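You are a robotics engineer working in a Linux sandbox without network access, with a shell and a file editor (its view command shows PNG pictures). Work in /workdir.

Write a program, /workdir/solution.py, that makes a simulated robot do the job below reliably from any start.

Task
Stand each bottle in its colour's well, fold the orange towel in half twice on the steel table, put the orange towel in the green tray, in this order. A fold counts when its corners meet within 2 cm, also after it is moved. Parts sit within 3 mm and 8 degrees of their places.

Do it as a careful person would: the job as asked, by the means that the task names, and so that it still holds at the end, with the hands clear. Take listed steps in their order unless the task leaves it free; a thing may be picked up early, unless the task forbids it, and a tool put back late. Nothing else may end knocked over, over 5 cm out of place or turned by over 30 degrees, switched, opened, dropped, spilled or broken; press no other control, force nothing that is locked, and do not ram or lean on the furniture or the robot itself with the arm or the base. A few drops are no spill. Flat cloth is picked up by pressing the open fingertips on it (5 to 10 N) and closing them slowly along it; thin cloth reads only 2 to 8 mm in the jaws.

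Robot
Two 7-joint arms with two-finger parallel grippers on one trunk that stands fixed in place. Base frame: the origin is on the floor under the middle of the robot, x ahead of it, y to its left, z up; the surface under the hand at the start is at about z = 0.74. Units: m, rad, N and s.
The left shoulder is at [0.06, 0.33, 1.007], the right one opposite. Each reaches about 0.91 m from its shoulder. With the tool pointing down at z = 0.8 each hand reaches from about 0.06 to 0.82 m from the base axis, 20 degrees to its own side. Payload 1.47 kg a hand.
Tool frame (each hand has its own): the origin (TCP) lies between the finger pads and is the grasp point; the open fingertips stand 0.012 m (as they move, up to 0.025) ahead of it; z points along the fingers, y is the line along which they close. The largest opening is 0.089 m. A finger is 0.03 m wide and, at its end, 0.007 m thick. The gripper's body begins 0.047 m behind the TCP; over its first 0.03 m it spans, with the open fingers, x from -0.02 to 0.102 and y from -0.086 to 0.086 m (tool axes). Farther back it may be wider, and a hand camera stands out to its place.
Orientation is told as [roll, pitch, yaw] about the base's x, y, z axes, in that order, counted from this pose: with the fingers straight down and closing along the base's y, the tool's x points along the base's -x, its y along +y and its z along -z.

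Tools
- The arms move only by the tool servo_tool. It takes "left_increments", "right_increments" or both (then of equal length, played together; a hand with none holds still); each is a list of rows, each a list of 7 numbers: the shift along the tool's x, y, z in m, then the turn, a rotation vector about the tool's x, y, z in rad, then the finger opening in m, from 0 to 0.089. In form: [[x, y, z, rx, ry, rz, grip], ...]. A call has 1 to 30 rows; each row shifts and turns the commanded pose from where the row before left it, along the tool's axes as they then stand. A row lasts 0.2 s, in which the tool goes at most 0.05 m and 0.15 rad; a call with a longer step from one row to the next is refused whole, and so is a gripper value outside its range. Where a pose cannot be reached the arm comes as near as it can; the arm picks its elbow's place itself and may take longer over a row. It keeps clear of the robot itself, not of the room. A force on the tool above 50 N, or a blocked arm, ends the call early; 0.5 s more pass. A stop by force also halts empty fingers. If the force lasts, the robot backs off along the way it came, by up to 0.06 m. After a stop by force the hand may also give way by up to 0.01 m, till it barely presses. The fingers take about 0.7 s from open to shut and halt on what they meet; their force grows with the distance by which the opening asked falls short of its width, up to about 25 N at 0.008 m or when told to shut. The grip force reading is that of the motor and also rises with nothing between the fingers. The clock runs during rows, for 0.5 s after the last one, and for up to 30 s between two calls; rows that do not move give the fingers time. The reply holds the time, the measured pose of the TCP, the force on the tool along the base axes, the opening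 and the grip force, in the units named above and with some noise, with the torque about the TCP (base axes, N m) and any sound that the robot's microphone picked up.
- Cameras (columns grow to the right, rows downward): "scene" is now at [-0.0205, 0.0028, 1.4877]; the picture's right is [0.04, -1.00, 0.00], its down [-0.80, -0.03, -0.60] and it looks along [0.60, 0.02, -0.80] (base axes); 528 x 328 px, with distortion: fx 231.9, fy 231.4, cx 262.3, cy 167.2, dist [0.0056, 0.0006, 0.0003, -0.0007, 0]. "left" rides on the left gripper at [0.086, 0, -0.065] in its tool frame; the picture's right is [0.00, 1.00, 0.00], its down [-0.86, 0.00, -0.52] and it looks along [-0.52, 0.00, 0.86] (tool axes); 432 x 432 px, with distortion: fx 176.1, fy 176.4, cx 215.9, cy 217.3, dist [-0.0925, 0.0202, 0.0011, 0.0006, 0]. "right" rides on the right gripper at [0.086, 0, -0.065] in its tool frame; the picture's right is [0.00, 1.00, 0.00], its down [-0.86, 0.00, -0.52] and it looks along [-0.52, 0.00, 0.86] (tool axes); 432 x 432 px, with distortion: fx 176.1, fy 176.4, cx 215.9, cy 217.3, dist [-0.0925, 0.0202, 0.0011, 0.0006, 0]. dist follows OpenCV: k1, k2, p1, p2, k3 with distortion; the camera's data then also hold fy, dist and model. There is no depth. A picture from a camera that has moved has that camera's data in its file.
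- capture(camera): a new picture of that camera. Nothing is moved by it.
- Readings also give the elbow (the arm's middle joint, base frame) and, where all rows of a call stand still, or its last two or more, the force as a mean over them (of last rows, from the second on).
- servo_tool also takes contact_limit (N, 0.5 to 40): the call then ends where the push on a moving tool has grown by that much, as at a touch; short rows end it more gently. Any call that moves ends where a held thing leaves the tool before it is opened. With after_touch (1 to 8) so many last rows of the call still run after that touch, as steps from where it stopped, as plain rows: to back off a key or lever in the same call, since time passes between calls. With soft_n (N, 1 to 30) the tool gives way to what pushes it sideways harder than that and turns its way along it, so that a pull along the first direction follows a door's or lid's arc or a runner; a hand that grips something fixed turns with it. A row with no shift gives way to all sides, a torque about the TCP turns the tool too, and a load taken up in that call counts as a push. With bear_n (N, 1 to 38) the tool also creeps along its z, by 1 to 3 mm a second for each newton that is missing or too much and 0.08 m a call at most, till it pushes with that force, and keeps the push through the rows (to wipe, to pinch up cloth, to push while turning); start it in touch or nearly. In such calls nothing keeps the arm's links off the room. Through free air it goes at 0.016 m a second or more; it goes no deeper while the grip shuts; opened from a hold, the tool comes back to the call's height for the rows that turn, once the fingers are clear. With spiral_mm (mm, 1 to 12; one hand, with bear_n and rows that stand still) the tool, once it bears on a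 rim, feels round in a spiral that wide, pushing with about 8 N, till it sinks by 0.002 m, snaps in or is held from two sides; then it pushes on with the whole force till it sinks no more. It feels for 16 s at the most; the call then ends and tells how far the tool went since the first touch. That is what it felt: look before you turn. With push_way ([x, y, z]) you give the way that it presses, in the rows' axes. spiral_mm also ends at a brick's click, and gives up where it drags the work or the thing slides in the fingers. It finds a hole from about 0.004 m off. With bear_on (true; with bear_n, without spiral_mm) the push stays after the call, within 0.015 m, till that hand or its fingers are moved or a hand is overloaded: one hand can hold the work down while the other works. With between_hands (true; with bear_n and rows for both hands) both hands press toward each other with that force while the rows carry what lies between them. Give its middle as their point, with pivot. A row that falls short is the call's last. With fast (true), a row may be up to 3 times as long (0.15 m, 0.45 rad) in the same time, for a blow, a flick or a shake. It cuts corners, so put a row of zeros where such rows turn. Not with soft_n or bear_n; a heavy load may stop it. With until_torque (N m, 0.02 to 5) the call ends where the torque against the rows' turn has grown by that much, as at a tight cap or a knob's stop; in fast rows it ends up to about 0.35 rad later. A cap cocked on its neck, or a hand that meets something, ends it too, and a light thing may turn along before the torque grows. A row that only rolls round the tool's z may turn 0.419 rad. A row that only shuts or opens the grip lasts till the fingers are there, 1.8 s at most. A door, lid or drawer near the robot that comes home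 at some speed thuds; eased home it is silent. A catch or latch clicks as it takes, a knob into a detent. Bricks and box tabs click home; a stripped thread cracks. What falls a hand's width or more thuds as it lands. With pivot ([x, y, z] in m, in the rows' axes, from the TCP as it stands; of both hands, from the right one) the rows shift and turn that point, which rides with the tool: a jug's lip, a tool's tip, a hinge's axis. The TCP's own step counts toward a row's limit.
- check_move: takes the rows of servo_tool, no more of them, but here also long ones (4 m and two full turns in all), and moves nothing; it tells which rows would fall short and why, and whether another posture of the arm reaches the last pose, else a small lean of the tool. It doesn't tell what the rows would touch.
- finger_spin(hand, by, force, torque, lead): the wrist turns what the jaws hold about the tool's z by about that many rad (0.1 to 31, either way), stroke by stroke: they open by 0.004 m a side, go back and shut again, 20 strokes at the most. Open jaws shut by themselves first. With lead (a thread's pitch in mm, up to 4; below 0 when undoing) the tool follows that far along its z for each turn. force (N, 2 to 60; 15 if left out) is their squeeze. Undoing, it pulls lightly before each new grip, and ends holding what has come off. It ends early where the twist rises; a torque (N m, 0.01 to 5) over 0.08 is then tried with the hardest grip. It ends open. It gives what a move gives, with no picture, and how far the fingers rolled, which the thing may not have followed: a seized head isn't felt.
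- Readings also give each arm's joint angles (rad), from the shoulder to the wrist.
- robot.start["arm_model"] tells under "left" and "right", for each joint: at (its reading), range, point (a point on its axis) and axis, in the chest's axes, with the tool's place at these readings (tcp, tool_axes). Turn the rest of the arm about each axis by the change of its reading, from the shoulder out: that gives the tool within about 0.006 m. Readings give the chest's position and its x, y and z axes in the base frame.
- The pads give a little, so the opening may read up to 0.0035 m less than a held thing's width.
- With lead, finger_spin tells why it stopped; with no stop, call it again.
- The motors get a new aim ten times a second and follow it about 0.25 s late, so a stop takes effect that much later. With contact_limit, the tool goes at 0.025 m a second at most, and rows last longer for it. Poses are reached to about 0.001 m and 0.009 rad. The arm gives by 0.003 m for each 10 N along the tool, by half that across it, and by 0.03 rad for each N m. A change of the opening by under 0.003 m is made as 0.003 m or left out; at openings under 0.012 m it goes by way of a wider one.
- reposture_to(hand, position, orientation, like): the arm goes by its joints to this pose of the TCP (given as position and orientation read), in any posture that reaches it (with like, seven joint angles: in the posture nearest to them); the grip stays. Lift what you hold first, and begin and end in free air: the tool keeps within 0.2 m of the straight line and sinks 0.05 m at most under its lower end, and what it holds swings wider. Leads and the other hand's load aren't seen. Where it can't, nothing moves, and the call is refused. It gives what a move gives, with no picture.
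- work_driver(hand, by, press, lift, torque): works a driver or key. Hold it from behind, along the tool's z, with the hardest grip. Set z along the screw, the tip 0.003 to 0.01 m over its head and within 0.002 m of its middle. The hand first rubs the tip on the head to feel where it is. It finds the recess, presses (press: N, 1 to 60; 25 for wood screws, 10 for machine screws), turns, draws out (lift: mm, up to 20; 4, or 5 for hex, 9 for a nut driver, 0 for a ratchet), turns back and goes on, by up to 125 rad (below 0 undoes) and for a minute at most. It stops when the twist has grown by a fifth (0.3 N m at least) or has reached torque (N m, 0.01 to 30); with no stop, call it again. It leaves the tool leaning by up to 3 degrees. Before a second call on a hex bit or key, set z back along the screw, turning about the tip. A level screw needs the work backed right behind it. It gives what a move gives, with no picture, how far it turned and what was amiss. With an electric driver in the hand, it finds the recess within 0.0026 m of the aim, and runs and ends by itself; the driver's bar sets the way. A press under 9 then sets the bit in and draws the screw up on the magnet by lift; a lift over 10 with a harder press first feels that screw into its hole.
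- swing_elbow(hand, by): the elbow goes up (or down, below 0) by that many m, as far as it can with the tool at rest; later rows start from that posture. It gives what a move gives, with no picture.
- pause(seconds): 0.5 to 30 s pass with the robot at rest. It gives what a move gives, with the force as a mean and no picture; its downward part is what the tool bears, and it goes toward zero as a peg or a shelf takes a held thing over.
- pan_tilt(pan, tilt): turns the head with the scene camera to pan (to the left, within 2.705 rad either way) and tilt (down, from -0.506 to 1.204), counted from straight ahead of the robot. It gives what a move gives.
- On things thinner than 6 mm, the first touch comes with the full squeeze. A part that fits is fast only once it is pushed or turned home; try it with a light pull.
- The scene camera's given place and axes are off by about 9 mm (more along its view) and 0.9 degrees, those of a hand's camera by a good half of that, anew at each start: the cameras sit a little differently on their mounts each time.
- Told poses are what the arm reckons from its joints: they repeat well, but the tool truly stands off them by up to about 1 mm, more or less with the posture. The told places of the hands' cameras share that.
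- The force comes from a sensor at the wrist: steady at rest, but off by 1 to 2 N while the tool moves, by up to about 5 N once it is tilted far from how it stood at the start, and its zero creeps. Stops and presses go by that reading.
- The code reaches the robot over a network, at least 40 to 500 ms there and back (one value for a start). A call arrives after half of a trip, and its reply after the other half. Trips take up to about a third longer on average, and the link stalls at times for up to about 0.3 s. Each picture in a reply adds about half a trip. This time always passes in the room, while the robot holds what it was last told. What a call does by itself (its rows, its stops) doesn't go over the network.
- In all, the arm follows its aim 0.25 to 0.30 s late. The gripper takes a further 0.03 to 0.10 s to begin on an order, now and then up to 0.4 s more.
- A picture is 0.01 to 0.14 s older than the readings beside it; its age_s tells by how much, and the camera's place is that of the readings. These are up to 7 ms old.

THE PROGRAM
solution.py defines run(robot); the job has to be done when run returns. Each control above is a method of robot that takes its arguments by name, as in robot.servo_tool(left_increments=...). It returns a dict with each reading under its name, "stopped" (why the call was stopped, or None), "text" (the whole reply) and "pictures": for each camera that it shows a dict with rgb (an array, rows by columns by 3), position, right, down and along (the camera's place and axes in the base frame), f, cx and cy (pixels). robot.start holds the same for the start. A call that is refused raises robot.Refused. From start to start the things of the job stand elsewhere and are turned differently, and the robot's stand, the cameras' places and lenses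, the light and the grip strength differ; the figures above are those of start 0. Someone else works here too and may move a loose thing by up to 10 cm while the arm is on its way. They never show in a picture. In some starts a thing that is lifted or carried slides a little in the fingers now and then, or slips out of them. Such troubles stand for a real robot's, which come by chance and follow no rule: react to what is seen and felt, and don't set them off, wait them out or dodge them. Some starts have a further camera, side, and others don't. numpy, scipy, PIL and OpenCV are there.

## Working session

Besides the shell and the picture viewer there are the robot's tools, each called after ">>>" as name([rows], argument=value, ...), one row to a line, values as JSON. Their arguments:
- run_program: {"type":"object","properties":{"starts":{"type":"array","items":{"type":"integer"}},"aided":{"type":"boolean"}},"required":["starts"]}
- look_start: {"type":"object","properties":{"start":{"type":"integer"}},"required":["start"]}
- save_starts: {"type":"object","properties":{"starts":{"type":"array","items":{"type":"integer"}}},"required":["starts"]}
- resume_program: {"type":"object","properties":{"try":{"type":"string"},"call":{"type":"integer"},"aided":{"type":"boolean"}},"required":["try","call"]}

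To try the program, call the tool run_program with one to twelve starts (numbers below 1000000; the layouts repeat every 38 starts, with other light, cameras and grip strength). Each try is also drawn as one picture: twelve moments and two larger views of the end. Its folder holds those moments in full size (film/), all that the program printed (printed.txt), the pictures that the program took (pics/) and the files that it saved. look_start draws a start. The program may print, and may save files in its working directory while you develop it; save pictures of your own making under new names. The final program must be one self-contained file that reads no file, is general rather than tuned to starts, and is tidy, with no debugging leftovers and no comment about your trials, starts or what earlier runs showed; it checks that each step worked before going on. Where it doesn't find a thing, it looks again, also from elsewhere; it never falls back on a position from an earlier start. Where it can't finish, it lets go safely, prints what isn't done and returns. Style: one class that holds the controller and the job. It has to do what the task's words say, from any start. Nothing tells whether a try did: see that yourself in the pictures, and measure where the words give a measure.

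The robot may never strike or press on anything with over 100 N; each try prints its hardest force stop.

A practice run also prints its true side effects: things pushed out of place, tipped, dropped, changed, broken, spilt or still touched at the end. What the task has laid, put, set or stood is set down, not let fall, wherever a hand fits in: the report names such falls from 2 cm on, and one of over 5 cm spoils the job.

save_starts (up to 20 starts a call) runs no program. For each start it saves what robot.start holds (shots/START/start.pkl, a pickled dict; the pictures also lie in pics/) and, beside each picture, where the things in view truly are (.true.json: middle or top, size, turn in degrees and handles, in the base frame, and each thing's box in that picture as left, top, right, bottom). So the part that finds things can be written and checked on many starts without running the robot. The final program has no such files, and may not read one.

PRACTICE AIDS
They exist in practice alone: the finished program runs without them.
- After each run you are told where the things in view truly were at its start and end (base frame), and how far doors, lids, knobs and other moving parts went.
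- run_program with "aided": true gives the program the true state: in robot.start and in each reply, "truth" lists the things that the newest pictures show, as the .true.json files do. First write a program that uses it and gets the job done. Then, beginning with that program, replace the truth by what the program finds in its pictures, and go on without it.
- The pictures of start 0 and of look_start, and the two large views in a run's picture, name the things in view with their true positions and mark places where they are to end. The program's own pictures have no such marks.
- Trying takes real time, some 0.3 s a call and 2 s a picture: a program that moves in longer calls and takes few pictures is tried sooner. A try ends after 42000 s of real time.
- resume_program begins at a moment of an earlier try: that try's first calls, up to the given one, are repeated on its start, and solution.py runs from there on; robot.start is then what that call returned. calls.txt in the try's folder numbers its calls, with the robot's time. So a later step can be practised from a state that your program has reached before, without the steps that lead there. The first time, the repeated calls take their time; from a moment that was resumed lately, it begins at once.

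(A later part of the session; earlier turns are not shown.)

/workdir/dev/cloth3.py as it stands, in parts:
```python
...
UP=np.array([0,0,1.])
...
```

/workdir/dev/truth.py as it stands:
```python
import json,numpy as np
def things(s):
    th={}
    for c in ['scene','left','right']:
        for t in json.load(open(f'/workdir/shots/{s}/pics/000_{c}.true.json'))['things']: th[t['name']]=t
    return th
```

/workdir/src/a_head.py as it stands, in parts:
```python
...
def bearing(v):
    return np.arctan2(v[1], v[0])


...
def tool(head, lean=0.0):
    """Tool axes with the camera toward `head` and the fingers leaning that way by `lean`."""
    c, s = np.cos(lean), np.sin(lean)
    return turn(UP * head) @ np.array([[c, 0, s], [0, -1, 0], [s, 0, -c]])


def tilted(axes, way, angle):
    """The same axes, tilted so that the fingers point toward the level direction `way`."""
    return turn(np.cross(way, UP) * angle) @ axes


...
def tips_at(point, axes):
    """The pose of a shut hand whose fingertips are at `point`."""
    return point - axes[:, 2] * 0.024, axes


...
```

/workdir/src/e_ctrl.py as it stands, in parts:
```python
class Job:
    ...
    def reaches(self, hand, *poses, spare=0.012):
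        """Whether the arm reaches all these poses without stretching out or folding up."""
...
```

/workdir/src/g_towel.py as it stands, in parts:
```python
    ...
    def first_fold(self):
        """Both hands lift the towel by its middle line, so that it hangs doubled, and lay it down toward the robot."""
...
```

```bash
cd /workdir; cat src/f_bottles.py
```

```text
    # ------------------------------------------------------------ finding the bottles

    def table_spots(self, step):
        """Places on the table, apart from the rack and what stands behind it."""
        offsets = grid(np.arange(0.01 - TABLE_FRONT, 0.25, step), np.arange(-TABLE_SIDE, TABLE_SIDE, step)).reshape(-1, 2)
        offsets = offsets[(offsets[:, 0] < -0.04) | (abs(offsets[:, 1]) > 0.2)]
        return np.c_[self.rack[:2] + offsets, np.full(len(offsets), TABLE)]

    def survey_bottles(self, wanted):
        """Look over the table from more and more places until the wanted bottles are found."""
        x, y = self.rack[:2]
        rounds = ([("left", x - 0.20, y + 0.22, 0.7), ("left", 0.36, y + 0.40, 0.0),
                   ("left", x - 0.25, y + 0.55, -0.7), ("left", x - 0.05, y + 0.47, 0.0, 0.1)],
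                  [("left", x - 0.30, y + 0.05, 0.0), ("left", x - 0.16, y + 0.15, -0.6, 0.2),
                   ("left", x - 0.30, y + 0.25, -1.2)],
                  [("right", x - 0.30, y - 0.10, 0.3), ("right", x - 0.30, y - 0.40, 0.0),
                   ("right", x - 0.16, y - 0.25, 0.0, 0.1)])
        for k in wanted:
            self.bottles.pop(k, None)
        spots, views = self.table_spots(0.004), []
        for places in rounds:
            self.park(other(places[0][0]))
            views += [self.look_from(*place) for place in places]
            for k in sorted(set(wanted) - set(self.bottles), key=lambda k: k == WHITE):
                free = spots
                for foot, _ in self.bottles.values():
                    free = free[np.linalg.norm(free - foot, axis=1) > 0.02]
                found = find_bottle(views, k, free)
                if found[0] < 0.6:
                    found = max(found, find_bottle(views, k, free, lying=True), key=lambda each: each[0])
                if found[0] > (0.4 if k != WHITE or found[2][2] > 0.7 else 0.55):
                    self.bottles[k] = found[1:]
            if set(wanted) <= set(self.bottles):
                break

    # ------------------------------------------------------------ choosing a grasp

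    def obstacles(self, without):
        points = [bottle_surface(k, *self.bottles[k]) for k in self.bottles if k != without]
        corners = self.tray.centre + grid([-0.5, 0.5], [-0.5, 0.5]).reshape(-1, 2)[[0, 1, 3, 2, 0]] @ (
            self.tray.size[:, None] * [self.tray.u, self.tray.v])
        rim = [np.linspace(at(a, TRAY_RIM), at(b, TRAY_RIM), 20) for a, b in zip(corners, corners[1:])]
        return np.vstack(points + rim)

    def awkwardness(self, hand, pose, width, obstacles):
        """What speaks against a hand pose: little room to the things round it, or a wrist turned far."""
        place, axes = pose
        boxes = hand_boxes(width)
        room = box_distance(((obstacles - place) @ axes)[:, None], boxes[:, 0], boxes[:, 1]).min()
        corners = place + box_corners(boxes) @ axes.T - at(self.rack, TABLE)
        rack = box_distance(corners, np.array([-0.04, -0.2, -0.1]), np.array([0.035, 0.2, RACK_TOP - TABLE])).min()
        # The card behind the rack is a tent whose front leans back.
        card = np.minimum(corners[:, 0] - 0.02 - 0.36 * corners[:, 2], 0.36 - abs(corners[:, 1])).max()
        swing = abs(wrap(bearing(axes[:, 1]) + np.pi / 2 - bearing(place - SHOULDER[hand])))
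        if room < 0.001 or rack < 0 or corners[:, 2].min() < 0 or swing > 2.5:
            return np.inf
        return 2 * ramp(room, 0.012, 0.001) ** 2 + 60 * max(card, 0) + 0.1 * swing

    def best_stance(self, hand, poses, width, obstacles):
        """The least awkward of these poses that the arm reaches, also raised: (cost, pose), or (inf, None)."""
        costs = [self.awkwardness(hand, pose, width, obstacles) for pose in poses]
        for i in np.argsort(costs):
            place, axes = poses[i]
            if costs[i] < np.inf and self.reaches(hand, poses[i], (place + UP * (CARRY - TABLE), axes)):
                return costs[i], poses[i]
        return np.inf, None

    def stance_at(self, hand, k, foot, lean, offset=None):
        """The best way for a leaning hand to be at bottle k standing on `foot`, which is at `offset` in its axes."""
        lowest = tip_reach(2 * RADIUS[k]) * np.cos(lean) + 0.016 * abs(np.sin(lean))
        height = max(HEIGHT[k] - 0.015, WELL_DEPTH + 0.003 + lowest)
        turns = [tool(head, lean) for head in np.radians(np.arange(0, 360, 15))]
        poses = [(foot + UP * height if offset is None else foot - axes @ offset, axes) for axes in turns]
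        return self.best_stance(hand, poses, 2 * RADIUS[k] + 0.012, self.obstacles(k))

    def well_floor(self, k):
        return wells_of(self.rack)[k] - UP * WELL_DEPTH

    def direct_plan(self, k, foot):
        """One hand takes bottle k from `foot` to its well, leaning alike at both: (cost, hand, grasp, None)."""
        plans = [(np.inf,)]
        for lean in (0.0, 0.25, 0.45, 0.6):
            for hand in HANDS:
                extra = 1.2 * lean + 0.05 * (hand == "right")
                if extra < min(plan[0] for plan in plans):
                    cost, grasp = self.stance_at(hand, k, foot, lean)
                    if grasp:
                        cost += self.stance_at(hand, k, self.well_floor(k), lean)[0]
                        plans.append((cost + extra, hand, grasp, None))
        return min(plans, key=lambda plan: plan[0])

    def free_spots(self, k):
        """Bare places on the table where bottle k can be put down for a while."""
        spots = self.table_spots(0.02)
        offsets = spots - self.rack[:3]
        free = (offsets[:, 0] > 0.04 - TABLE_FRONT) & (offsets[:, 0] < -0.1) & (abs(offsets[:, 1]) < TABLE_SIDE - 0.08)
        for patch in (self.towel, self.tray):
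            free &= (abs((spots - patch.centre) @ np.array([patch.u, patch.v]).T) - patch.size / 2).max(1) > 0.035
        things = self.obstacles(k)
        return np.array([spot for spot in spots[free] if np.linalg.norm(things[:, :2] - spot[:2], axis=1).min() > 0.045])

    def staging_plan(self, k):
        """Stand bottle k where it is easier to take: (cost, hand, grasp, spot)."""
        foot, axis = self.bottles[k]
        well = self.well_floor(k)
        taker = min(HANDS, key=lambda hand: np.linalg.norm(well - SHOULDER[hand]))
        spots = self.free_spots(k).reshape(-1, 3)
        spots = spots[np.linalg.norm(spots - foot, axis=1) > 0.05 * axis[2]]
        spots = spots[np.argsort(np.linalg.norm(spots - SHOULDER[taker] - 0.4 * AHEAD, axis=1))]
        plans = [(np.inf,)]
        for hand in HANDS:
            if axis[2] > 0.7:
                grasps = [self.stance_at(hand, k, foot, lean) for lean in (0.0, 0.3, 0.6, -0.3)]
            else:
                grasps = [self.best_stance(hand, [self.lying_grasp(k, side, lean)], 2 * RADIUS[k] + 0.02, self.obstacles(k))
                          for side, lean in ((1, -0.5), (-1, 1.0), (1, -0.3), (-1, 0.9))]
            for order, (cost, grasp) in enumerate(grasps):
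                if grasp is None or cost + 0.3 * order > min(plan[0] for plan in plans):
                    continue
                offset, upright = (foot - grasp[0]) @ grasp[1], axis @ grasp[1]
                near = spots[np.linalg.norm(spots - SHOULDER[hand], axis=1) < 0.74]
                for rank, spot in enumerate(near[:60:6]):
                    there = self.stance_at(hand, k, spot, np.arctan2(upright[0], -upright[2]), offset)[0]
                    if there < 1:
                        away = np.linalg.norm(spot - SHOULDER[taker] - 0.4 * AHEAD)
                        plans.append((cost + there + 0.3 * order + away, hand, grasp, spot))
                        break
        return min(plans, key=lambda plan: plan[0])

    def lying_grasp(self, k, side, lean):
        """A grasp across lying bottle k, with the camera toward its cap (side 1) or toward its foot (side -1)."""
        foot, axis = self.bottles[k]
        axes = tool(bearing(side * axis), lean)
        lowest = tip_reach(2 * RADIUS[k]) * np.cos(lean) + 0.0165 * abs(np.sin(lean))
        return at(foot + axis * (HEIGHT[k] - 0.022), TABLE + lowest + 0.002), axes

    def next_plan(self, tries):
        """Short bottles go first, as their neighbours in the rack would be in the way later: (k, plan)."""
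        options = []
        for rank, k in enumerate(sorted(set(self.bottles) - self.seated, key=lambda k: HEIGHT[k])):
            extra = 0.7 * rank + 0.5 * max(tries[k] - 2, 0)
            if tries[k] >= 7 or (options and extra > min(option[0] for option in options)):
                continue
            plan = self.direct_plan(k, self.bottles[k][0]) if self.bottles[k][1][2] > 0.7 else (np.inf,)
            if plan[0] > 2.0:
                staging = self.staging_plan(k)
                plan = staging if staging[0] + 1.5 + tries[k] < plan[0] else plan
            if plan[0] < np.inf:
                options.append((plan[0] + extra, k, plan))
        return min(options, key=lambda option: option[0])[1:] if options else (None, None)

    # ------------------------------------------------------------ handling a bottle

    def holds(self, hand, k):
        return abs(self.state[hand + "_width"] - 2 * RADIUS[k] + 0.001) < 0.004

    def take_bottle(self, hand, k, grasp):
        """Grasp and lift bottle k; returns its foot and axis in the tool's axes, or None."""
        foot, axis = self.bottles[k]
        lying = axis[2] < 0.7
        place, axes = grasp
        self.park(other(hand))
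        self.rise(hand)
        over = at(place, CARRY + 0.03), axes
        if not self.go(hand, *self.route(hand, (over[0] + UP * 0.03, axes)), over, width=OPEN):
            return None
        spots = foot + axis * 0.013 * lying + grid(*[np.arange(-0.012, 0.0121, 0.003)] * 2, [0.0]).reshape(-1, 3)
        spots[:, 2] = TABLE
        score, seen_foot, _ = find_bottle([self.look(hand)], k, spots, lying, least_weight=0.01)
        if score < 0.3:
            return None
        place = place + at(seen_foot - foot, 0) * (np.linalg.norm(seen_foot - foot) > 0.004)
        width = 2 * RADIUS[k] + (0.02 if lying else 0.012)
        self.move(hand, (place + UP * 0.045, axes), width=width, speed=0.02, rest=2)
        self.look(hand)
        if self.move(hand, (place, axes), speed=0.005, contact_limit=3):
            self.rise(hand)
            return None
        self.look(hand)
        self.play({hand: still(2 * RADIUS[k] + 0.004, 2) + still(2 * RADIUS[k] - 0.002, 2) + still(0.0, 2)})
        self.look(hand)
        now, axes = self.pose(hand)
        offset = (foot + place - grasp[0] - now) @ axes * [1, 0, 1]
        if not self.holds(hand, k):
            self.fingers([hand], width + 0.006)
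            self.rise(hand)
            return None
        self.move(hand, (now + UP * 0.01, axes), (now + UP * (CARRY - TABLE), axes), speed=0.025)
        return (offset, axis @ axes) if self.holds(hand, k) else None

    def carry_bottle(self, hand, k, held, foot):
        """Bring the held bottle upright over `foot`; returns the hand's axes there, or None."""
        offset, upright = held
        pose = self.stance_at(hand, k, foot, np.arctan2(upright[0], -upright[2]), offset)[1]
        if pose is None:
            return None
        goal = pose[0] + UP * (CARRY - foot[2]), pose[1]
        return pose[1] if self.go(hand, *self.route(hand, goal), speed=0.04) and self.holds(hand, k) else None

    def let_go_bottle(self, hand, k):
        self.play({hand: still(2 * RADIUS[k] + 0.002, 2) + still(2 * RADIUS[k] + 0.012, 2)})
        place, axes = self.pose(hand)
        self.move(hand, (place + UP * 0.045, axes), (at(place, CARRY + 0.05), axes), speed=0.02)

    def stand_bottle(self, hand, k, held, spot):
        """Set the held bottle down on the table."""
        axes = self.carry_bottle(hand, k, held, spot)
        if axes is None:
            return False
        place = spot - axes @ held[0]
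        self.move(hand, (place + UP * 0.02, axes), speed=0.025)
        self.move(hand, (place - UP * 0.012, axes), speed=0.002, contact_limit=2.5)
        self.let_go_bottle(hand, k)
        self.bottles[k] = spot, UP
        return True

    def seat_bottle(self, hand, k, held):
        """Lower the held bottle into its well."""
        axes = self.carry_bottle(hand, k, held, self.well_floor(k))
        if axes is None:
            return False
        well = wells_of(self.rack)[k]
        self.look(hand)

        def foot():
            place, turned = self.pose(hand)
            return place + turned @ held[0]

        self.move(hand, (well + UP * 0.04 - axes @ held[0], axes), speed=0.02)
        view = self.look(hand)
        ring = fit_ring(view, well, k, least=20)
        well = well if ring is None else ring
        self.move(hand, (well + UP * 0.008 - axes @ held[0], axes), speed=0.01, rest=2)
        self.look(hand)
        down = (-UP @ axes).tolist()
        self.move(hand, (well - UP * (WELL_DEPTH + 0.008) - axes @ held[0], axes), speed=0.003, contact_limit=3)
        if foot()[2] > RACK_TOP - 0.006:
            self.look(hand)
            self.fingers([hand], 0.0, bear_n=6, spiral_mm=5, push_way=down)
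        self.fingers([hand], 0.0, rest=5, bear_n=6, push_way=down)
        self.look(hand)
        if foot()[2] > RACK_TOP - 0.015:
            self.rise(hand, CARRY + 0.08)
            return False
        self.let_go_bottle(hand, k)
        self.look(hand)
        self.bottles[k] = self.well_floor(k), UP
        self.seated.add(k)
        return True

    def put_aside(self, hand, k, held):
        """Stand a bottle that is still in the hand on a free spot."""
        self.rise(hand, CARRY + 0.06)
        spots = self.free_spots(k).reshape(-1, 3)
        for spot in spots[np.argsort(np.linalg.norm(spots - SHOULDER[hand] - 0.42 * AHEAD, axis=1))][:40:4]:
            if not self.holds(hand, k) or self.stand_bottle(hand, k, held, spot):
                return
        raise RuntimeError(f"there is no room to put the {NAMES[k]} bottle down")

    def rack_the_bottles(self):
        tries = [0] * 7
        self.survey_bottles(range(7))
        while len(self.seated) < 7:
            k, plan = self.next_plan(tries)
            if k is None:
                break
            _, hand, grasp, spot = plan
            tries[k] += 1
            print(NAMES[k], hand, plan[0], spot, grasp[0], self.bottles[k])
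            held = self.take_bottle(hand, k, grasp)
            if held and (self.seat_bottle(hand, k, held) if spot is None else self.stand_bottle(hand, k, held, spot)):
                continue
            if held and self.holds(hand, k):
                self.put_aside(hand, k, held)
            else:
                self.park(hand)
                self.survey_bottles(set(range(7)) - self.seated)
        return len(self.seated) == 7
```

```bash
cd /workdir; cat src/g_towel.py; cat dev/wrap.py dev/plan.py dev/lib.py dev/show.py
```

```text
    # ------------------------------------------------------------ the towel

    def find_towel(self, size=None):
        self.towel = self.find_patch("towel", TABLE + 0.003, size)
        return self.towel

    def towel_is(self, size):
        return abs(self.towel.size - size).max() < 0.022 and self.towel.fill > 0.9

    def uncover_wells(self):
        """If the towel lies on the rack, press on it near its front edge and draw it off."""
        for _ in range(4):
            self.park("left")
            view = self.look_from("right", self.rack[0] - 0.36, self.rack[1], z=1.05)
            rack, rings = find_rack([view])
            if rings >= 2:
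                self.rack = rack
            self.towel = outline([view], "towel", TABLE + 0.003, self.rack) or self.find_towel()
            high = outline([view], "towel", RACK_TOP, self.rack)
            overlap = np.percentile(high.border[:, 0], 98) - self.rack[0] + 0.042 if high else 0.0
            if overlap <= 0:
                return
            towel, width = self.towel, 0.06
            point = at(towel.centre - towel.u * (towel.size[0] / 2 - 0.05), TABLE + tip_reach(width))
            axes = tool(bearing(towel.u))
            self.move("right", (point + UP * 0.12, axes), (point + UP * 0.025, axes), width=width)
            self.move("right", (point - UP * 0.015, axes), speed=0.003, contact_limit=2.5)
            pull = min(overlap + 0.025, point[0] - self.rack[0] + TABLE_FRONT - 0.03)
            place = self.pose("right")[0]
            self.move("right", (place - towel.u * pull, axes), speed=0.005, bear_n=4)
            self.rise("right")

    def pinch(self, aims, width, force):
        """Press the open fingertips on the cloth and shut them slowly; aims has a point and axes for each hand."""
        def over(point, gap):
            return at(point, TABLE + tip_reach(width) + gap)

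        self.follow({hand: [(over(point, gap), axes) for gap in (0.05, 0.02, 0.012, 0.005)]
                     for hand, (point, axes) in aims.items()}, width, speed=0.04)
        self.fingers(aims, width, rest=4, bear_n=force)
        widths = [*np.linspace(width, 0.013, int(np.ceil((width - 0.013) / 0.007)) + 1)[1:], 0.0]
        self.play({hand: [still(each)[0] for each in widths] for hand in aims}, bear_n=force)
        return all(self.state[hand + "_width"] > 0.0012 for hand in aims)

    def edge_pinch(self, hand, inner, outward, axes, width, force=8.0):
        """Pinch a stack by its edge: one fingertip holds it at `inner`, the other sweeps the table toward it."""
        def pose(opening, step, lift=0.0, reach=None):
            roll = np.arcsin(min(0.3, step / (opening + 0.007)))
            return inner_tip_at(inner + UP * (step + lift), axes, outward, roll, opening, reach)

        def loads():
            return np.array(self.state[hand + "_ft_force"]), np.array(self.state[hand + "_moment"])

        step = 0.0055
        self.move(hand, *[pose(width, step, lift) for lift in (0.06, 0.02, 0.01, 0.003)], width=width, speed=0.04, rest=2)
        idle = loads()
        self.fingers([hand], width, rest=4, bear_n=force, bear_on=True)
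        # Roll the hand until the fingertip on the table bears a little more than the one on the stack.
        for _ in range(4):
            push, moment = (now - before for now, before in zip(loads(), idle))
            moment = moment - np.cross(self.pose(hand)[1][:, 2] * 0.02, push)
            excess = 0.25 - moment @ np.cross(UP, outward) / (width / 2 + 0.0035) / max(push[2], 1)
            if abs(excess) < 0.25:
                break
            change = -0.0015 * np.clip(excess, -1, 1)
            rows = [row(pose(width, step), pose(width, step + change, -change / 2), width)] + still(width, 3)
            self.play({hand: rows}, bear_n=force, bear_on=True)
            step += change
        openings = np.linspace(width, 0.014, int((width - 0.014) / 0.0035) + 1)
        poses = [pose(each, step, reach=(tip_reach(each) + tip_reach(width)) / 2) for each in openings]
        self.play({hand: [*map(row, poses, poses[1:], openings[1:])] + still(0.0)}, bear_n=force)
        return self.state[hand + "_width"] > 0.003

    def release_end(self, hand, inner, outward, axes):
        """Lay the pinched end of a stack down, tipped forward so that it springs flat, and draw the fingers off."""
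        self.move(hand, inner_tip_at(inner + UP * 0.014, axes, outward, -0.35, 0.008), speed=0.015)
        self.fingers([hand], 0.035)
        place, rolled = self.pose(hand)
        back = place - rolled[:, 2] * 0.045
        self.move(hand, (back, rolled), (at(back, CARRY + 0.03), axes), speed=0.02)

    def lifts_whole(self, hand, inner, outward, axes, beyond):
        """Raise a pinched end a little and see that no layer has stayed on the table, `beyond` the inner finger."""
        if self.move(hand, tips_at(inner - outward * 0.04 + UP * 0.08, axes), speed=0.02):
            return False
        view = self.look(hand)
        spots = inner + grid(beyond - np.array([0.012, 0.02, 0.028]), np.linspace(-0.03, 0.05, 9)).reshape(-1, 2) @ (
            np.array([outward, axes[:, 0]]))
        left = sample(mask(view, "towel"), project(view, spots)).mean()
        print("peek", left)
        return left < 0.5 and self.state[hand + "_width"] > 0.0012

    def settle_over(self, aims, measure, width):
        """Bring the hands over their aims and measure these again from there, since the towel may have been moved.

        Returns the measured aims, or None if the towel is no longer where it was.
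        """
        self.follow({hand: [(at(point, CARRY + 0.06), axes), (at(point, CARRY + 0.01), axes)]
                     for hand, (point, axes) in aims.items()}, width, rest=1)
        measured = {hand: measure(hand, self.look(hand)) for hand in aims}
        if any(point is None or np.linalg.norm(point - aims[hand][0]) > 0.02 for hand, point in measured.items()):
            return None
        return {hand: (measured[hand], aims[hand][1]) for hand in aims}

    def strip_place(self):
        """Where the crease of the first fold is to lie: near the table's front, as far right as the tray allows."""
        x = self.rack[0] - TABLE_FRONT + 0.05
        rim = self.tray.border[self.tray.border[:, 0] < x + 0.19]
        return np.array([x, max(rim[:, 1].max(initial=-1) + TOWEL[1] / 2 + 0.045, -0.07), TABLE])

    def first_fold(self):
        """Both hands lift the towel by its middle line, so that it hangs doubled, and lay it down toward the robot."""
        towel, width, half = self.towel, 0.047, TOWEL[0] / 2
        u, outward = towel.u, {"left": towel.v, "right": -towel.v}

        def measure(hand, view):
            side = towel.centre + outward[hand] * towel.size[1] / 2
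            edge = towel_edge(view, side, outward[hand], 0.002)
            ends = [towel_edge(view, side - outward[hand] * 0.03 + s * u * half, s * u, 0.002) for s in (-1, 1)]
            if edge is None or any(end is None for end in ends):
                return None
            return edge - outward[hand] * 0.02 + u * (((ends[0] + ends[1]) / 2 - edge) @ u)

        self.park("right")
        aims = {hand: (towel.centre + way * (towel.size[1] / 2 - 0.02), tool(bearing(-way))) for hand, way in outward.items()}
        aims = self.settle_over(aims, measure, width)
        if aims is None:
            return
        if not self.pinch(aims, width, 7):
            self.fingers(HANDS, width)
            return self.follow({hand: [(at(aims[hand][0], CARRY + 0.05), aims[hand][1])] for hand in HANDS})
        grips = {hand: self.pose(hand)[0] for hand in HANDS}
        span = np.linalg.norm(grips["left"] - grips["right"])
        crease, hang, low = self.strip_place(), TABLE + 0.007 + half, TABLE + 0.034
        run = hang - low + 0.02

        def both(ahead, z):
            return {hand: (at(crease + AHEAD * ahead + LEFT * side * span / 2, z), tool(-side * np.pi / 2))
                    for hand, side in zip(HANDS, (1, -1))}

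        def lead(*stations, **options):
            return self.follow({hand: [station[hand] for station in stations] for hand in HANDS}, **options)

        lifted = {hand: (at(grips[hand], hang + 0.02), aims[hand][1]) for hand in HANDS}
        lead(lifted, speed=0.025)
        lead(both(run + 0.015, hang + 0.02), speed=0.025, rest=2)
        lead(both(run + 0.015, hang + 0.003), both(run - 0.04, hang - 0.02), both(0, low), speed=0.02)
        self.fingers(HANDS, 0.025)
        lead(both(-0.015, low + 0.01), both(-0.015, CARRY + 0.05), speed=0.04)

    def end_point(self, view, patch, sign, thickness, inset):
        """The point on the left (sign 1) or right end of a folded towel that lies `inset` from its open side."""
        corner = patch.centre + patch.u * patch.size[0] / 2 + sign * patch.v * patch.size[1] / 2
        side = towel_edge(view, corner - sign * patch.v * 0.025, patch.u, thickness)
        if side is None:
            return None
        return towel_edge(view, side + sign * patch.v * 0.025 - patch.u * inset, sign * patch.v, thickness)

    def second_fold(self):
        """One hand pinches the right end of the strip and turns it over onto the left end."""
        strip, width, inset, short = self.towel, 0.05, 0.061, 0.051
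        v, axes = strip.v, tool(bearing(strip.u))
        line = strip.centre + strip.u * (strip.size[0] / 2 - inset)
        start, end = line - v * strip.size[1] / 2, line + v * strip.size[1] / 2
        rolled = tilted(axes, -v, 0.45)
        poses = tips_at(start + v * 0.02, axes), tips_at(start + v * 0.02 + UP * 0.12, axes), tips_at(end - v * short, rolled)
        hand = next((hand for hand in HANDS if self.reaches(hand, *poses)), "left")
        self.park(other(hand))

        def measure(_, view):
            edge = self.end_point(view, strip, -1, 0.004, inset)
            return None if edge is None else edge + v * (0.0425 - width / 2)

        aims = self.settle_over({hand: (start + v * 0.018, axes)}, measure, width)
        if aims is None:
            return
        point = aims[hand][0]
        if not (self.pinch(aims, width, 10) and self.lifts_whole(hand, point + v * width / 2, -v, axes, 0.0425)):
            return self.release_end(hand, point + v * width / 2, -v, axes)
        top = at((start + end) / 2, TABLE + 0.147)
        self.move(hand, tips_at(top - v * 0.03, axes), tips_at(top + v * 0.03, axes), speed=0.02)
        seen = self.end_point(self.look(hand), strip, 1, 0.004, inset)
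        print("flip end", end, seen)
        end = end + v * 0.008 if seen is None else seen
        self.move(hand, tips_at(at(end - v * short, TABLE + 0.0214), rolled), speed=0.02)
        self.fingers([hand], 0.028)
        back = self.pose(hand)[0] - rolled[:, 2] * 0.035
        self.move(hand, (back, rolled), (at(back, CARRY + 0.045), axes), speed=0.025)

    def lift_packet(self, hand):
        """Pinch the open end of the folded towel and lift it until it hangs free; returns whether it does."""
        packet, inset, depth, width = self.towel, 0.063, 0.052, 0.061
        v, axes = packet.v, tool(bearing(packet.u))
        edge = packet.centre + packet.u * (packet.size[0] / 2 - inset) + v * packet.size[1] / 2

        def measure(_, view):
            point = self.end_point(view, packet, 1, 0.005, inset)
            return None if point is None else point - v * 0.02

        self.park(other(hand))
        aims = self.settle_over({hand: (edge - v * 0.02, axes)}, measure, width)
        if aims is None:
            return False
        inner = aims[hand][0] + v * (0.02 - depth)
        print("packet edge", aims[hand][0] + v * 0.02)
        if not (self.edge_pinch(hand, inner, v, axes, width) and self.lifts_whole(hand, inner, v, axes, depth)):
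            self.release_end(hand, inner, v, axes)
            return False
        return not self.move(hand, tips_at(at(inner - v * 0.113, TABLE + HANG + 0.07), axes), speed=0.025)

    def hang_over(self, hand, centre, way):
        """Bring the hanging towel to where it touches down if it is to lie round `centre`, its open end toward `way`."""
        axes = tool(bearing(way) - np.pi / 2)
        place = at(centre + way * (0.033 - HANG) + axes[:, 0] * 0.01, TABLE + HANG + 0.07)
        return self.go(hand, tips_at(place, axes), speed=0.03, spin=0.12, rest=2)

    def lay_packet(self, hand, centre, way):
        """Draw the hanging towel down along the surface, the same side up as before."""
        axes = tool(bearing(way) - np.pi / 2)
        inner = centre + way * 0.053 + axes[:, 0] * 0.01
        path = ((-HANG - 0.02, HANG + 0.005), (-HANG + 0.035, HANG - 0.02), (-0.02, 0.045))
        self.move(hand, *[tips_at(inner + way * ahead + UP * up, axes) for ahead, up in path], speed=0.02)
        self.release_end(hand, inner, way, axes)

    def carry_to_tray(self):
        """Lay the folded towel in the tray; if the right hand can't reach its open end, the left brings it nearer."""
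        packet = self.towel
        inner = packet.centre + packet.u * 0.01 + packet.v * (packet.size[1] / 2 - 0.052)
        axes = tool(bearing(packet.u))
        if not self.reaches("right", inner_tip_at(inner + UP * 0.006, axes, packet.v, 0.3, 0.012), spare=0.005):
            centre = self.strip_place() + AHEAD * 0.08 - LEFT * 0.04
            if self.lift_packet("left") and self.hang_over("left", centre, LEFT):
                self.lay_packet("left", centre, LEFT)
            return False
        if not self.lift_packet("right"):
            return False
        for _ in range(3):
            self.hang_over("right", self.tray.centre, self.tray.u)
            tray = outline([self.look("right")], "tray", TRAY_RIM, self.rack)
            print("tray", self.tray.centre, tray and (tray.centre, tray.size, tray.whole))
            if not tray or abs(tray.size - TRAY).max() > 0.03 or np.linalg.norm(tray.centre - self.tray.centre) < 0.012:
                break
            self.tray = tray
        self.lay_packet("right", at(self.tray.centre, TRAY_FLOOR), self.tray.u)
        return True

    def fold_the_towel(self):
        sizes = TOWEL, TOWEL / [2, 1], TOWEL / 2
        self.tray = self.find_patch("tray", TRAY_RIM, TRAY)
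        for _ in range(9):
            self.find_towel()
            print("towel", self.towel.centre, self.towel.size, self.towel.fill)
            if self.towel_is(sizes[2]):
                return True
            if self.towel_is(sizes[0]):
                self.first_fold()
            elif self.towel_is(sizes[1]):
                self.second_fold()
            else:
                break
        return False

    def put_towel_in_tray(self):
        for _ in range(6):
            if self.carry_to_tray():
                self.rise("right")
                self.look_from("right", self.tray.centre[0] - 0.14, self.tray.centre[1], z=1.0)
                return True
            self.find_towel()
        return False

    # ------------------------------------------------------------ the job

    def work(self):
        self.find_the_rack()
        self.uncover_wells()
        self.calibrate_cameras()
        print("rack", self.rack, self.mounts)
        print("bottles", self.rack_the_bottles())
        print("fold", self.fold_the_towel())
        print("tray", self.put_towel_in_tray())
        for hand in HANDS:
            self.park(hand)


def run(robot):
    Job(robot).work()


# ---- development wrapper
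import pickle, sys, time, traceback
np.set_printoptions(precision=4,suppress=True,linewidth=250)
LOG=open('log.txt','w'); T0=time.time()
def print(*a): LOG.write('## '+' '.join(map(str,a)).replace('\n',' ')+'\n'); LOG.flush()
class Spy:
    def __init__(s,r): s.r=r; s.start=r.start; s.Refused=r.Refused; s.n=0; s.shots=[]; s.job=None; s.truth={}
    def __getattr__(s,name):
        def call(**k):
            s.n+=1; f=sys._getframe(1); st=[]
            while f:
                if f.f_code.co_name not in('play','follow','move','go','call','work','run','<module>','<dictcomp>','<listcomp>','lead') and 'self' in f.f_locals and isinstance(f.f_locals['self'],Job): st.append(f.f_code.co_name)
                f=f.f_back
            d=getattr(s.r,name)(**k); w='<'.join(st[:2])
            if name=='capture':
                c=k['camera']; j=s.job
                s.shots.append((c,d['pictures'][c],{k:v for k,v in j.state.items() if k not in('pictures','text')},d.get('truth'),dict(n=s.n,where=st,mount=j.mounts[c],rack=j.rack,bottles=dict(j.bottles),locals={k:v for k,v in sys._getframe(2).f_locals.items() if k in('k','held','well','place','foot') and not callable(v)})))
                LOG.write('%d pic%d %s %s\n'%(s.n,len(s.shots)-1,c,w))
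            else:
                for h in [h for h in HANDS if h+'_increments' in k or k.get('hand')==h]:
                    LOG.write('%d %.0f %s %s %s p%s F%s M%s w%.4f g%.0f q%s %s %s\n'%(s.n,d['clock'],w,h[0],{a:b for a,b in k.items() if a in('contact_limit','bear_n','spiral_mm','soft_n')} or (name[:3] if name!='servo_tool' else ''),d[h+'_position'],d[h+'_ft_force'],d[h+'_moment'],d[h+'_width'],d[h+'_gripper_force'],np.round(d[h+'_joint angles'],1).tolist(),(d['stopped'] or '')[:90],d['text'][-260:].replace('\n',' ') if 'spiral_mm' in k else ''))
            for t in d.get('truth') or []:
                if 'towel' in t['name']: v=np.array(t['own_corners'])
                elif 'bottle' in t['name'] or t['name'] in('green tray','leaflet'): v=np.r_[t['centre'],t.get('tilt',0)/1000]
                else: continue
                o=s.truth.get(t['name'])
                if o is None or abs(o-v).max()>.0015 and (name=='capture' or 'bottle' in t['name'] and any(x in w for x in('seat','let_go','stand'))):
                    s.truth[t['name']]=v; LOG.write('   T %s %s%s\n'%(t['name'].split()[0 if 'bottle' in t['name'] else -1],str(v.round(3).tolist()).replace(' ',''),' dmax %d'%(1000*np.linalg.norm(v[:,None]-v[None],axis=2).max()) if v.ndim>1 else ''))
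            LOG.flush(); return d
        return call
def run(robot):
    spy=Spy(robot); job=spy.job=Job(spy)
    try: job.work()
    except Exception: print('EXC',traceback.format_exc())
    print('wall',round(time.time()-T0)); pickle.dump(spy.shots,open('shots.pkl','wb'))
from lib import *
from truth import things
def setup(s):
    d=pickle.load(open(f'/workdir/shots/{s}/start.pkl','rb')); th=things(s); j=Job(SimpleNamespace(start=d))
    tb=th['steel table']['top']; j.rack=np.array([tb[0],tb[1],RACK_TOP,0]); C=np.array(th['orange towel']['own_corners']); u=unit(at(C[1]+C[2]-C[0]-C[3],0))
    j.towel=SimpleNamespace(centre=at(C.mean(0),TABLE),u=u,v=np.cross(UP,u),size=TOWEL+.005)
    a=wrap(np.radians(th['tray']['yaw']+90),np.pi); u=level(a); v=np.cross(UP,u); c=at(th['tray']['top'],TABLE)
    K=[c+i*.14*u+k*.11*v for i,k in((-1,-1),(1,-1),(1,1),(-1,1),(-1,-1))]
    j.tray=SimpleNamespace(centre=c,u=u,v=v,size=TRAY,border=np.vstack([np.linspace(a,b,50) for a,b in zip(K,K[1:])]))
    for k,n in enumerate(NAMES):
        if n+' care bottle' in th: j.bottles[k]=at(th[n+' care bottle']['centre'],TABLE),UP
    return j
if __name__=='__main__':
  for s in map(int,sys.argv[1:]):
    j=setup(s); t=time.time(); tries=[0]*7; out=[]
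    while True:
        k,plan=j.next_plan(tries)
        if k is None: break
        tries[k]+=1; c,h,g,spot=plan; lean=np.arcsin(g[1][2,0])
        out.append('%s%s%d:%.1f%s'%(NAMES[k][:2],h[0].upper(),round(lean*100),c,'' if spot is None else '>S'))
        if spot is None: j.seated.add(k); j.bottles[k]=j.well_floor(k),UP
        else: j.bottles[k]=spot,UP
    p=j.strip_place(); inner=p+AHEAD*.08+LEFT*(.215-.052); ok=j.reaches('right',inner_tip_at(inner+UP*.006,tool(0),LEFT,.3,.012),spare=.005)
    ax=tool(0); f2=[h[0] for h in HANDS if j.reaches(h,tips_at(p+AHEAD*.08-LEFT*.19,ax),tips_at(p+AHEAD*.08-LEFT*.19+UP*.12,ax),tips_at(p+AHEAD*.08+LEFT*.16,tilted(ax,-LEFT,.45)))]
    ax=tool(bearing(j.tray.u)-np.pi/2); I=j.tray.centre+j.tray.u*.053
    tr=j.reaches('right',inner_tip_at(I+UP*.018,ax,j.tray.u,-.35,.008),tips_at(I-j.tray.u*.02+UP*.05,ax),tips_at(I-j.tray.u*.17+UP*.22,ax),spare=.0)
    print(s,len(j.seated),len(j.bottles),' '.join(out),'%.0fs'%(time.time()-t),'y%.2f'%p[1],''.join(f2),'' if ok else 'RELAY','' if tr else 'TRAYFAR',flush=True)
import glob,pickle,time,sys,os
exec(compile(''.join(open(f).read() for f in sorted(glob.glob('/workdir/src/[a-m]_*.py'))),'src','exec'))
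np.set_printoptions(precision=4,suppress=True,linewidth=170)
def mk(s,e=None):
    c,p,L=s[:3]; R=Rotation.from_euler('xyz',L[c+'_orientation']).as_matrix()@DOWNWARD
    if e is None: e=s[4]['mount'] if len(s)>4 else np.zeros(6)
    return balance(mounted(new_view(p,c,(np.array(L[c+'_position']),R),L[c+'_width']),e))
def mont(ims,cols,f='/workdir/dev/a.png'):
    ims=list(ims)
    while len(ims)%cols: ims.append(np.zeros_like(ims[0]))
    cv2.imwrite(f,np.vstack([np.hstack(ims[i:i+cols]) for i in range(0,len(ims),cols)])[...,::-1])
def img(v): return np.clip(v.rgb*120,0,255).astype(np.uint8)
def runs(n): return sorted(glob.glob(f'/workdir/runs/{n:03d}_*'),key=lambda d:int(d.split('start')[-1]))
def shots(d): return pickle.load(open(d+'/shots.pkl','rb'))
import pickle,numpy as np,cv2,sys,glob
# usage: show.py cols run_start[:sel] ...
cols=int(sys.argv[1]); W=min(864,1728//cols); ims=[]
for arg in sys.argv[2:]:
    rs,_,sel=arg.partition('=')
    r,_,st=rs.partition('_')
    run=sorted(glob.glob(f'/workdir/runs/{int(r):03d}_*'+(f'start{st}' if st else '')))[0]
    num=lambda f:int(f.split('/')[-1].split('_')[0])
    fs=[f for f in sorted(glob.glob(run+'/pics/*.png'),key=lambda f:(num(f),f)) if num(f)]
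    if not sel: pass
    elif ':' in sel: fs=fs[slice(*[int(a) if a else None for a in sel.split(':')])]
    else: fs=[f for f in fs if num(f) in map(int,sel.split(','))]
    for f in fs:
        im=cv2.imread(f)
        if im.shape[0]!=im.shape[1]: im=im[20:260,150:390]
        im=cv2.resize(im,(W,W),interpolation=cv2.INTER_CUBIC if W>im.shape[0] else cv2.INTER_AREA)
        cv2.putText(im,st+':'+f.split('/')[-1][:-4],(5,W-8),0,0.6,(255,0,0),2); ims.append(im)
while len(ims)%cols: ims.append(np.zeros_like(ims[0]))
cv2.imwrite('/workdir/dev/a.png',np.vstack([np.hstack(ims[i:i+cols]) for i in range(0,len(ims),cols)]))
```

```bash
cd /workdir; python3 - <<'E'
import re
f='src/g_towel.py'; s=open(f).read()
old=s[s.index('    def strip_place(self):'):s.index('    def first_fold(self):')]
new='''    def flipping_hand(self, centre, u, spare):
        """The hand that can turn over a strip lying round `centre`, or None."""
        v, axes, line = np.cross(UP, u), tool(bearing(u)), centre + u * 0.012
        poses = (tips_at(line - v * 0.195, axes), tips_at(line - v * 0.195 + UP * 0.08, axes),
                 tips_at(line + v * 0.17 + UP * 0.02, tilted(axes, -v, 0.45)))
        return next((hand for hand in HANDS if self.reaches(hand, *poses, spare=spare)), None)

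    def strip_place(self):
        """Where the crease of the first fold is to lie: near the table's front, as far right as the tray allows."""
        x = self.rack[0] - TABLE_FRONT + 0.05
        rim = self.tray.border[self.tray.border[:, 0] < x + 0.19]
        least = max(rim[:, 1].max(initial=-1) + TOWEL[1] / 2 + 0.045, -0.12)
        places = [np.array([x, y, TABLE]) for y in least + np.arange(0, 0.2, 0.01)]
        return next((place for place in places if self.flipping_hand(place + AHEAD * 0.07, AHEAD, 0.02)), places[0])

'''
s=s.replace(old,new)
s=s.replace('''        poses = tips_at(start + v * 0.02, axes), tips_at(start + v * 0.02 + UP * 0.12, axes), tips_at(end - v * short, rolled)
        hand = next((hand for hand in HANDS if self.reaches(hand, *poses)), "left")
''','''        hand = self.flipping_hand(strip.centre, strip.u, 0.012) or self.flipping_hand(strip.centre, strip.u, 0.0) or "left"
''')
open(f,'w').write(s)
f='dev/plan.py'; s=open(f).read()
s=re.sub(r"    ax=tool\(0\); f2=.*\n","    f2=[j.flipping_hand(p+AHEAD*.07,AHEAD,.012) or '-']\n",s)
s=s.replace("    while True:\n","    while not os.environ.get('NB'):\n")
open(f,'w').write(s)
E
cd dev; NB=1 python3 plan.py $(seq 0 37)
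```

```text
0 0 7  0s y-0.01 left  
1 0 7  0s y-0.12 right  
2 0 7  0s y-0.02 left  
3 0 7  0s y-0.07 left  
4 0 7  0s y-0.02 left  
5 0 7  0s y-0.12 right  
6 0 7  0s y0.01 left RELAY 
7 0 7  0s y-0.02 left  
8 0 7  0s y-0.09 right  
9 0 7  0s y-0.08 right  
10 0 7  0s y0.04 left RELAY 
11 0 7  0s y0.02 left  
12 0 7  0s y-0.12 right  
13 0 7  0s y-0.07 left  
14 0 7  0s y-0.03 left  
15 0 7  0s y-0.11 right  
16 0 7  0s y0.01 left RELAY 
17 0 7  0s y-0.03 left  
18 0 7  0s y-0.02 left  
19 0 7  0s y-0.12 right  
20 0 7  0s y-0.09 right  
21 0 7  0s y0.08 left RELAY 
22 0 7  0s y-0.10 right  
23 0 7  0s y-0.07 left  
24 0 7  0s y-0.06 right  
25 0 7  0s y0.02 left  
26 0 7  0s y0.08 left RELAY 
27 0 7  0s y-0.03 left  
28 0 7  0s y-0.06 right  
29 0 7  0s y0.01 left RELAY 
30 0 7  0s y0.01 left RELAY 
31 0 7  0s y0.01 left RELAY 
32 0 7  0s y0.01 left RELAY 
33 0 7  0s y-0.09 right  
34 0 7  0s y-0.10 right  
35 0 7  0s y-0.00 left  
36 0 7  0s y-0.04 left  
37 0 7  0s y-0.08 left  
```

```bash
cd /workdir; cat src/[a-g]_*.py dev/wrap.py > solution.py; python3 -c "import solution"; rm -f log.txt
```

```text
(no output)
```

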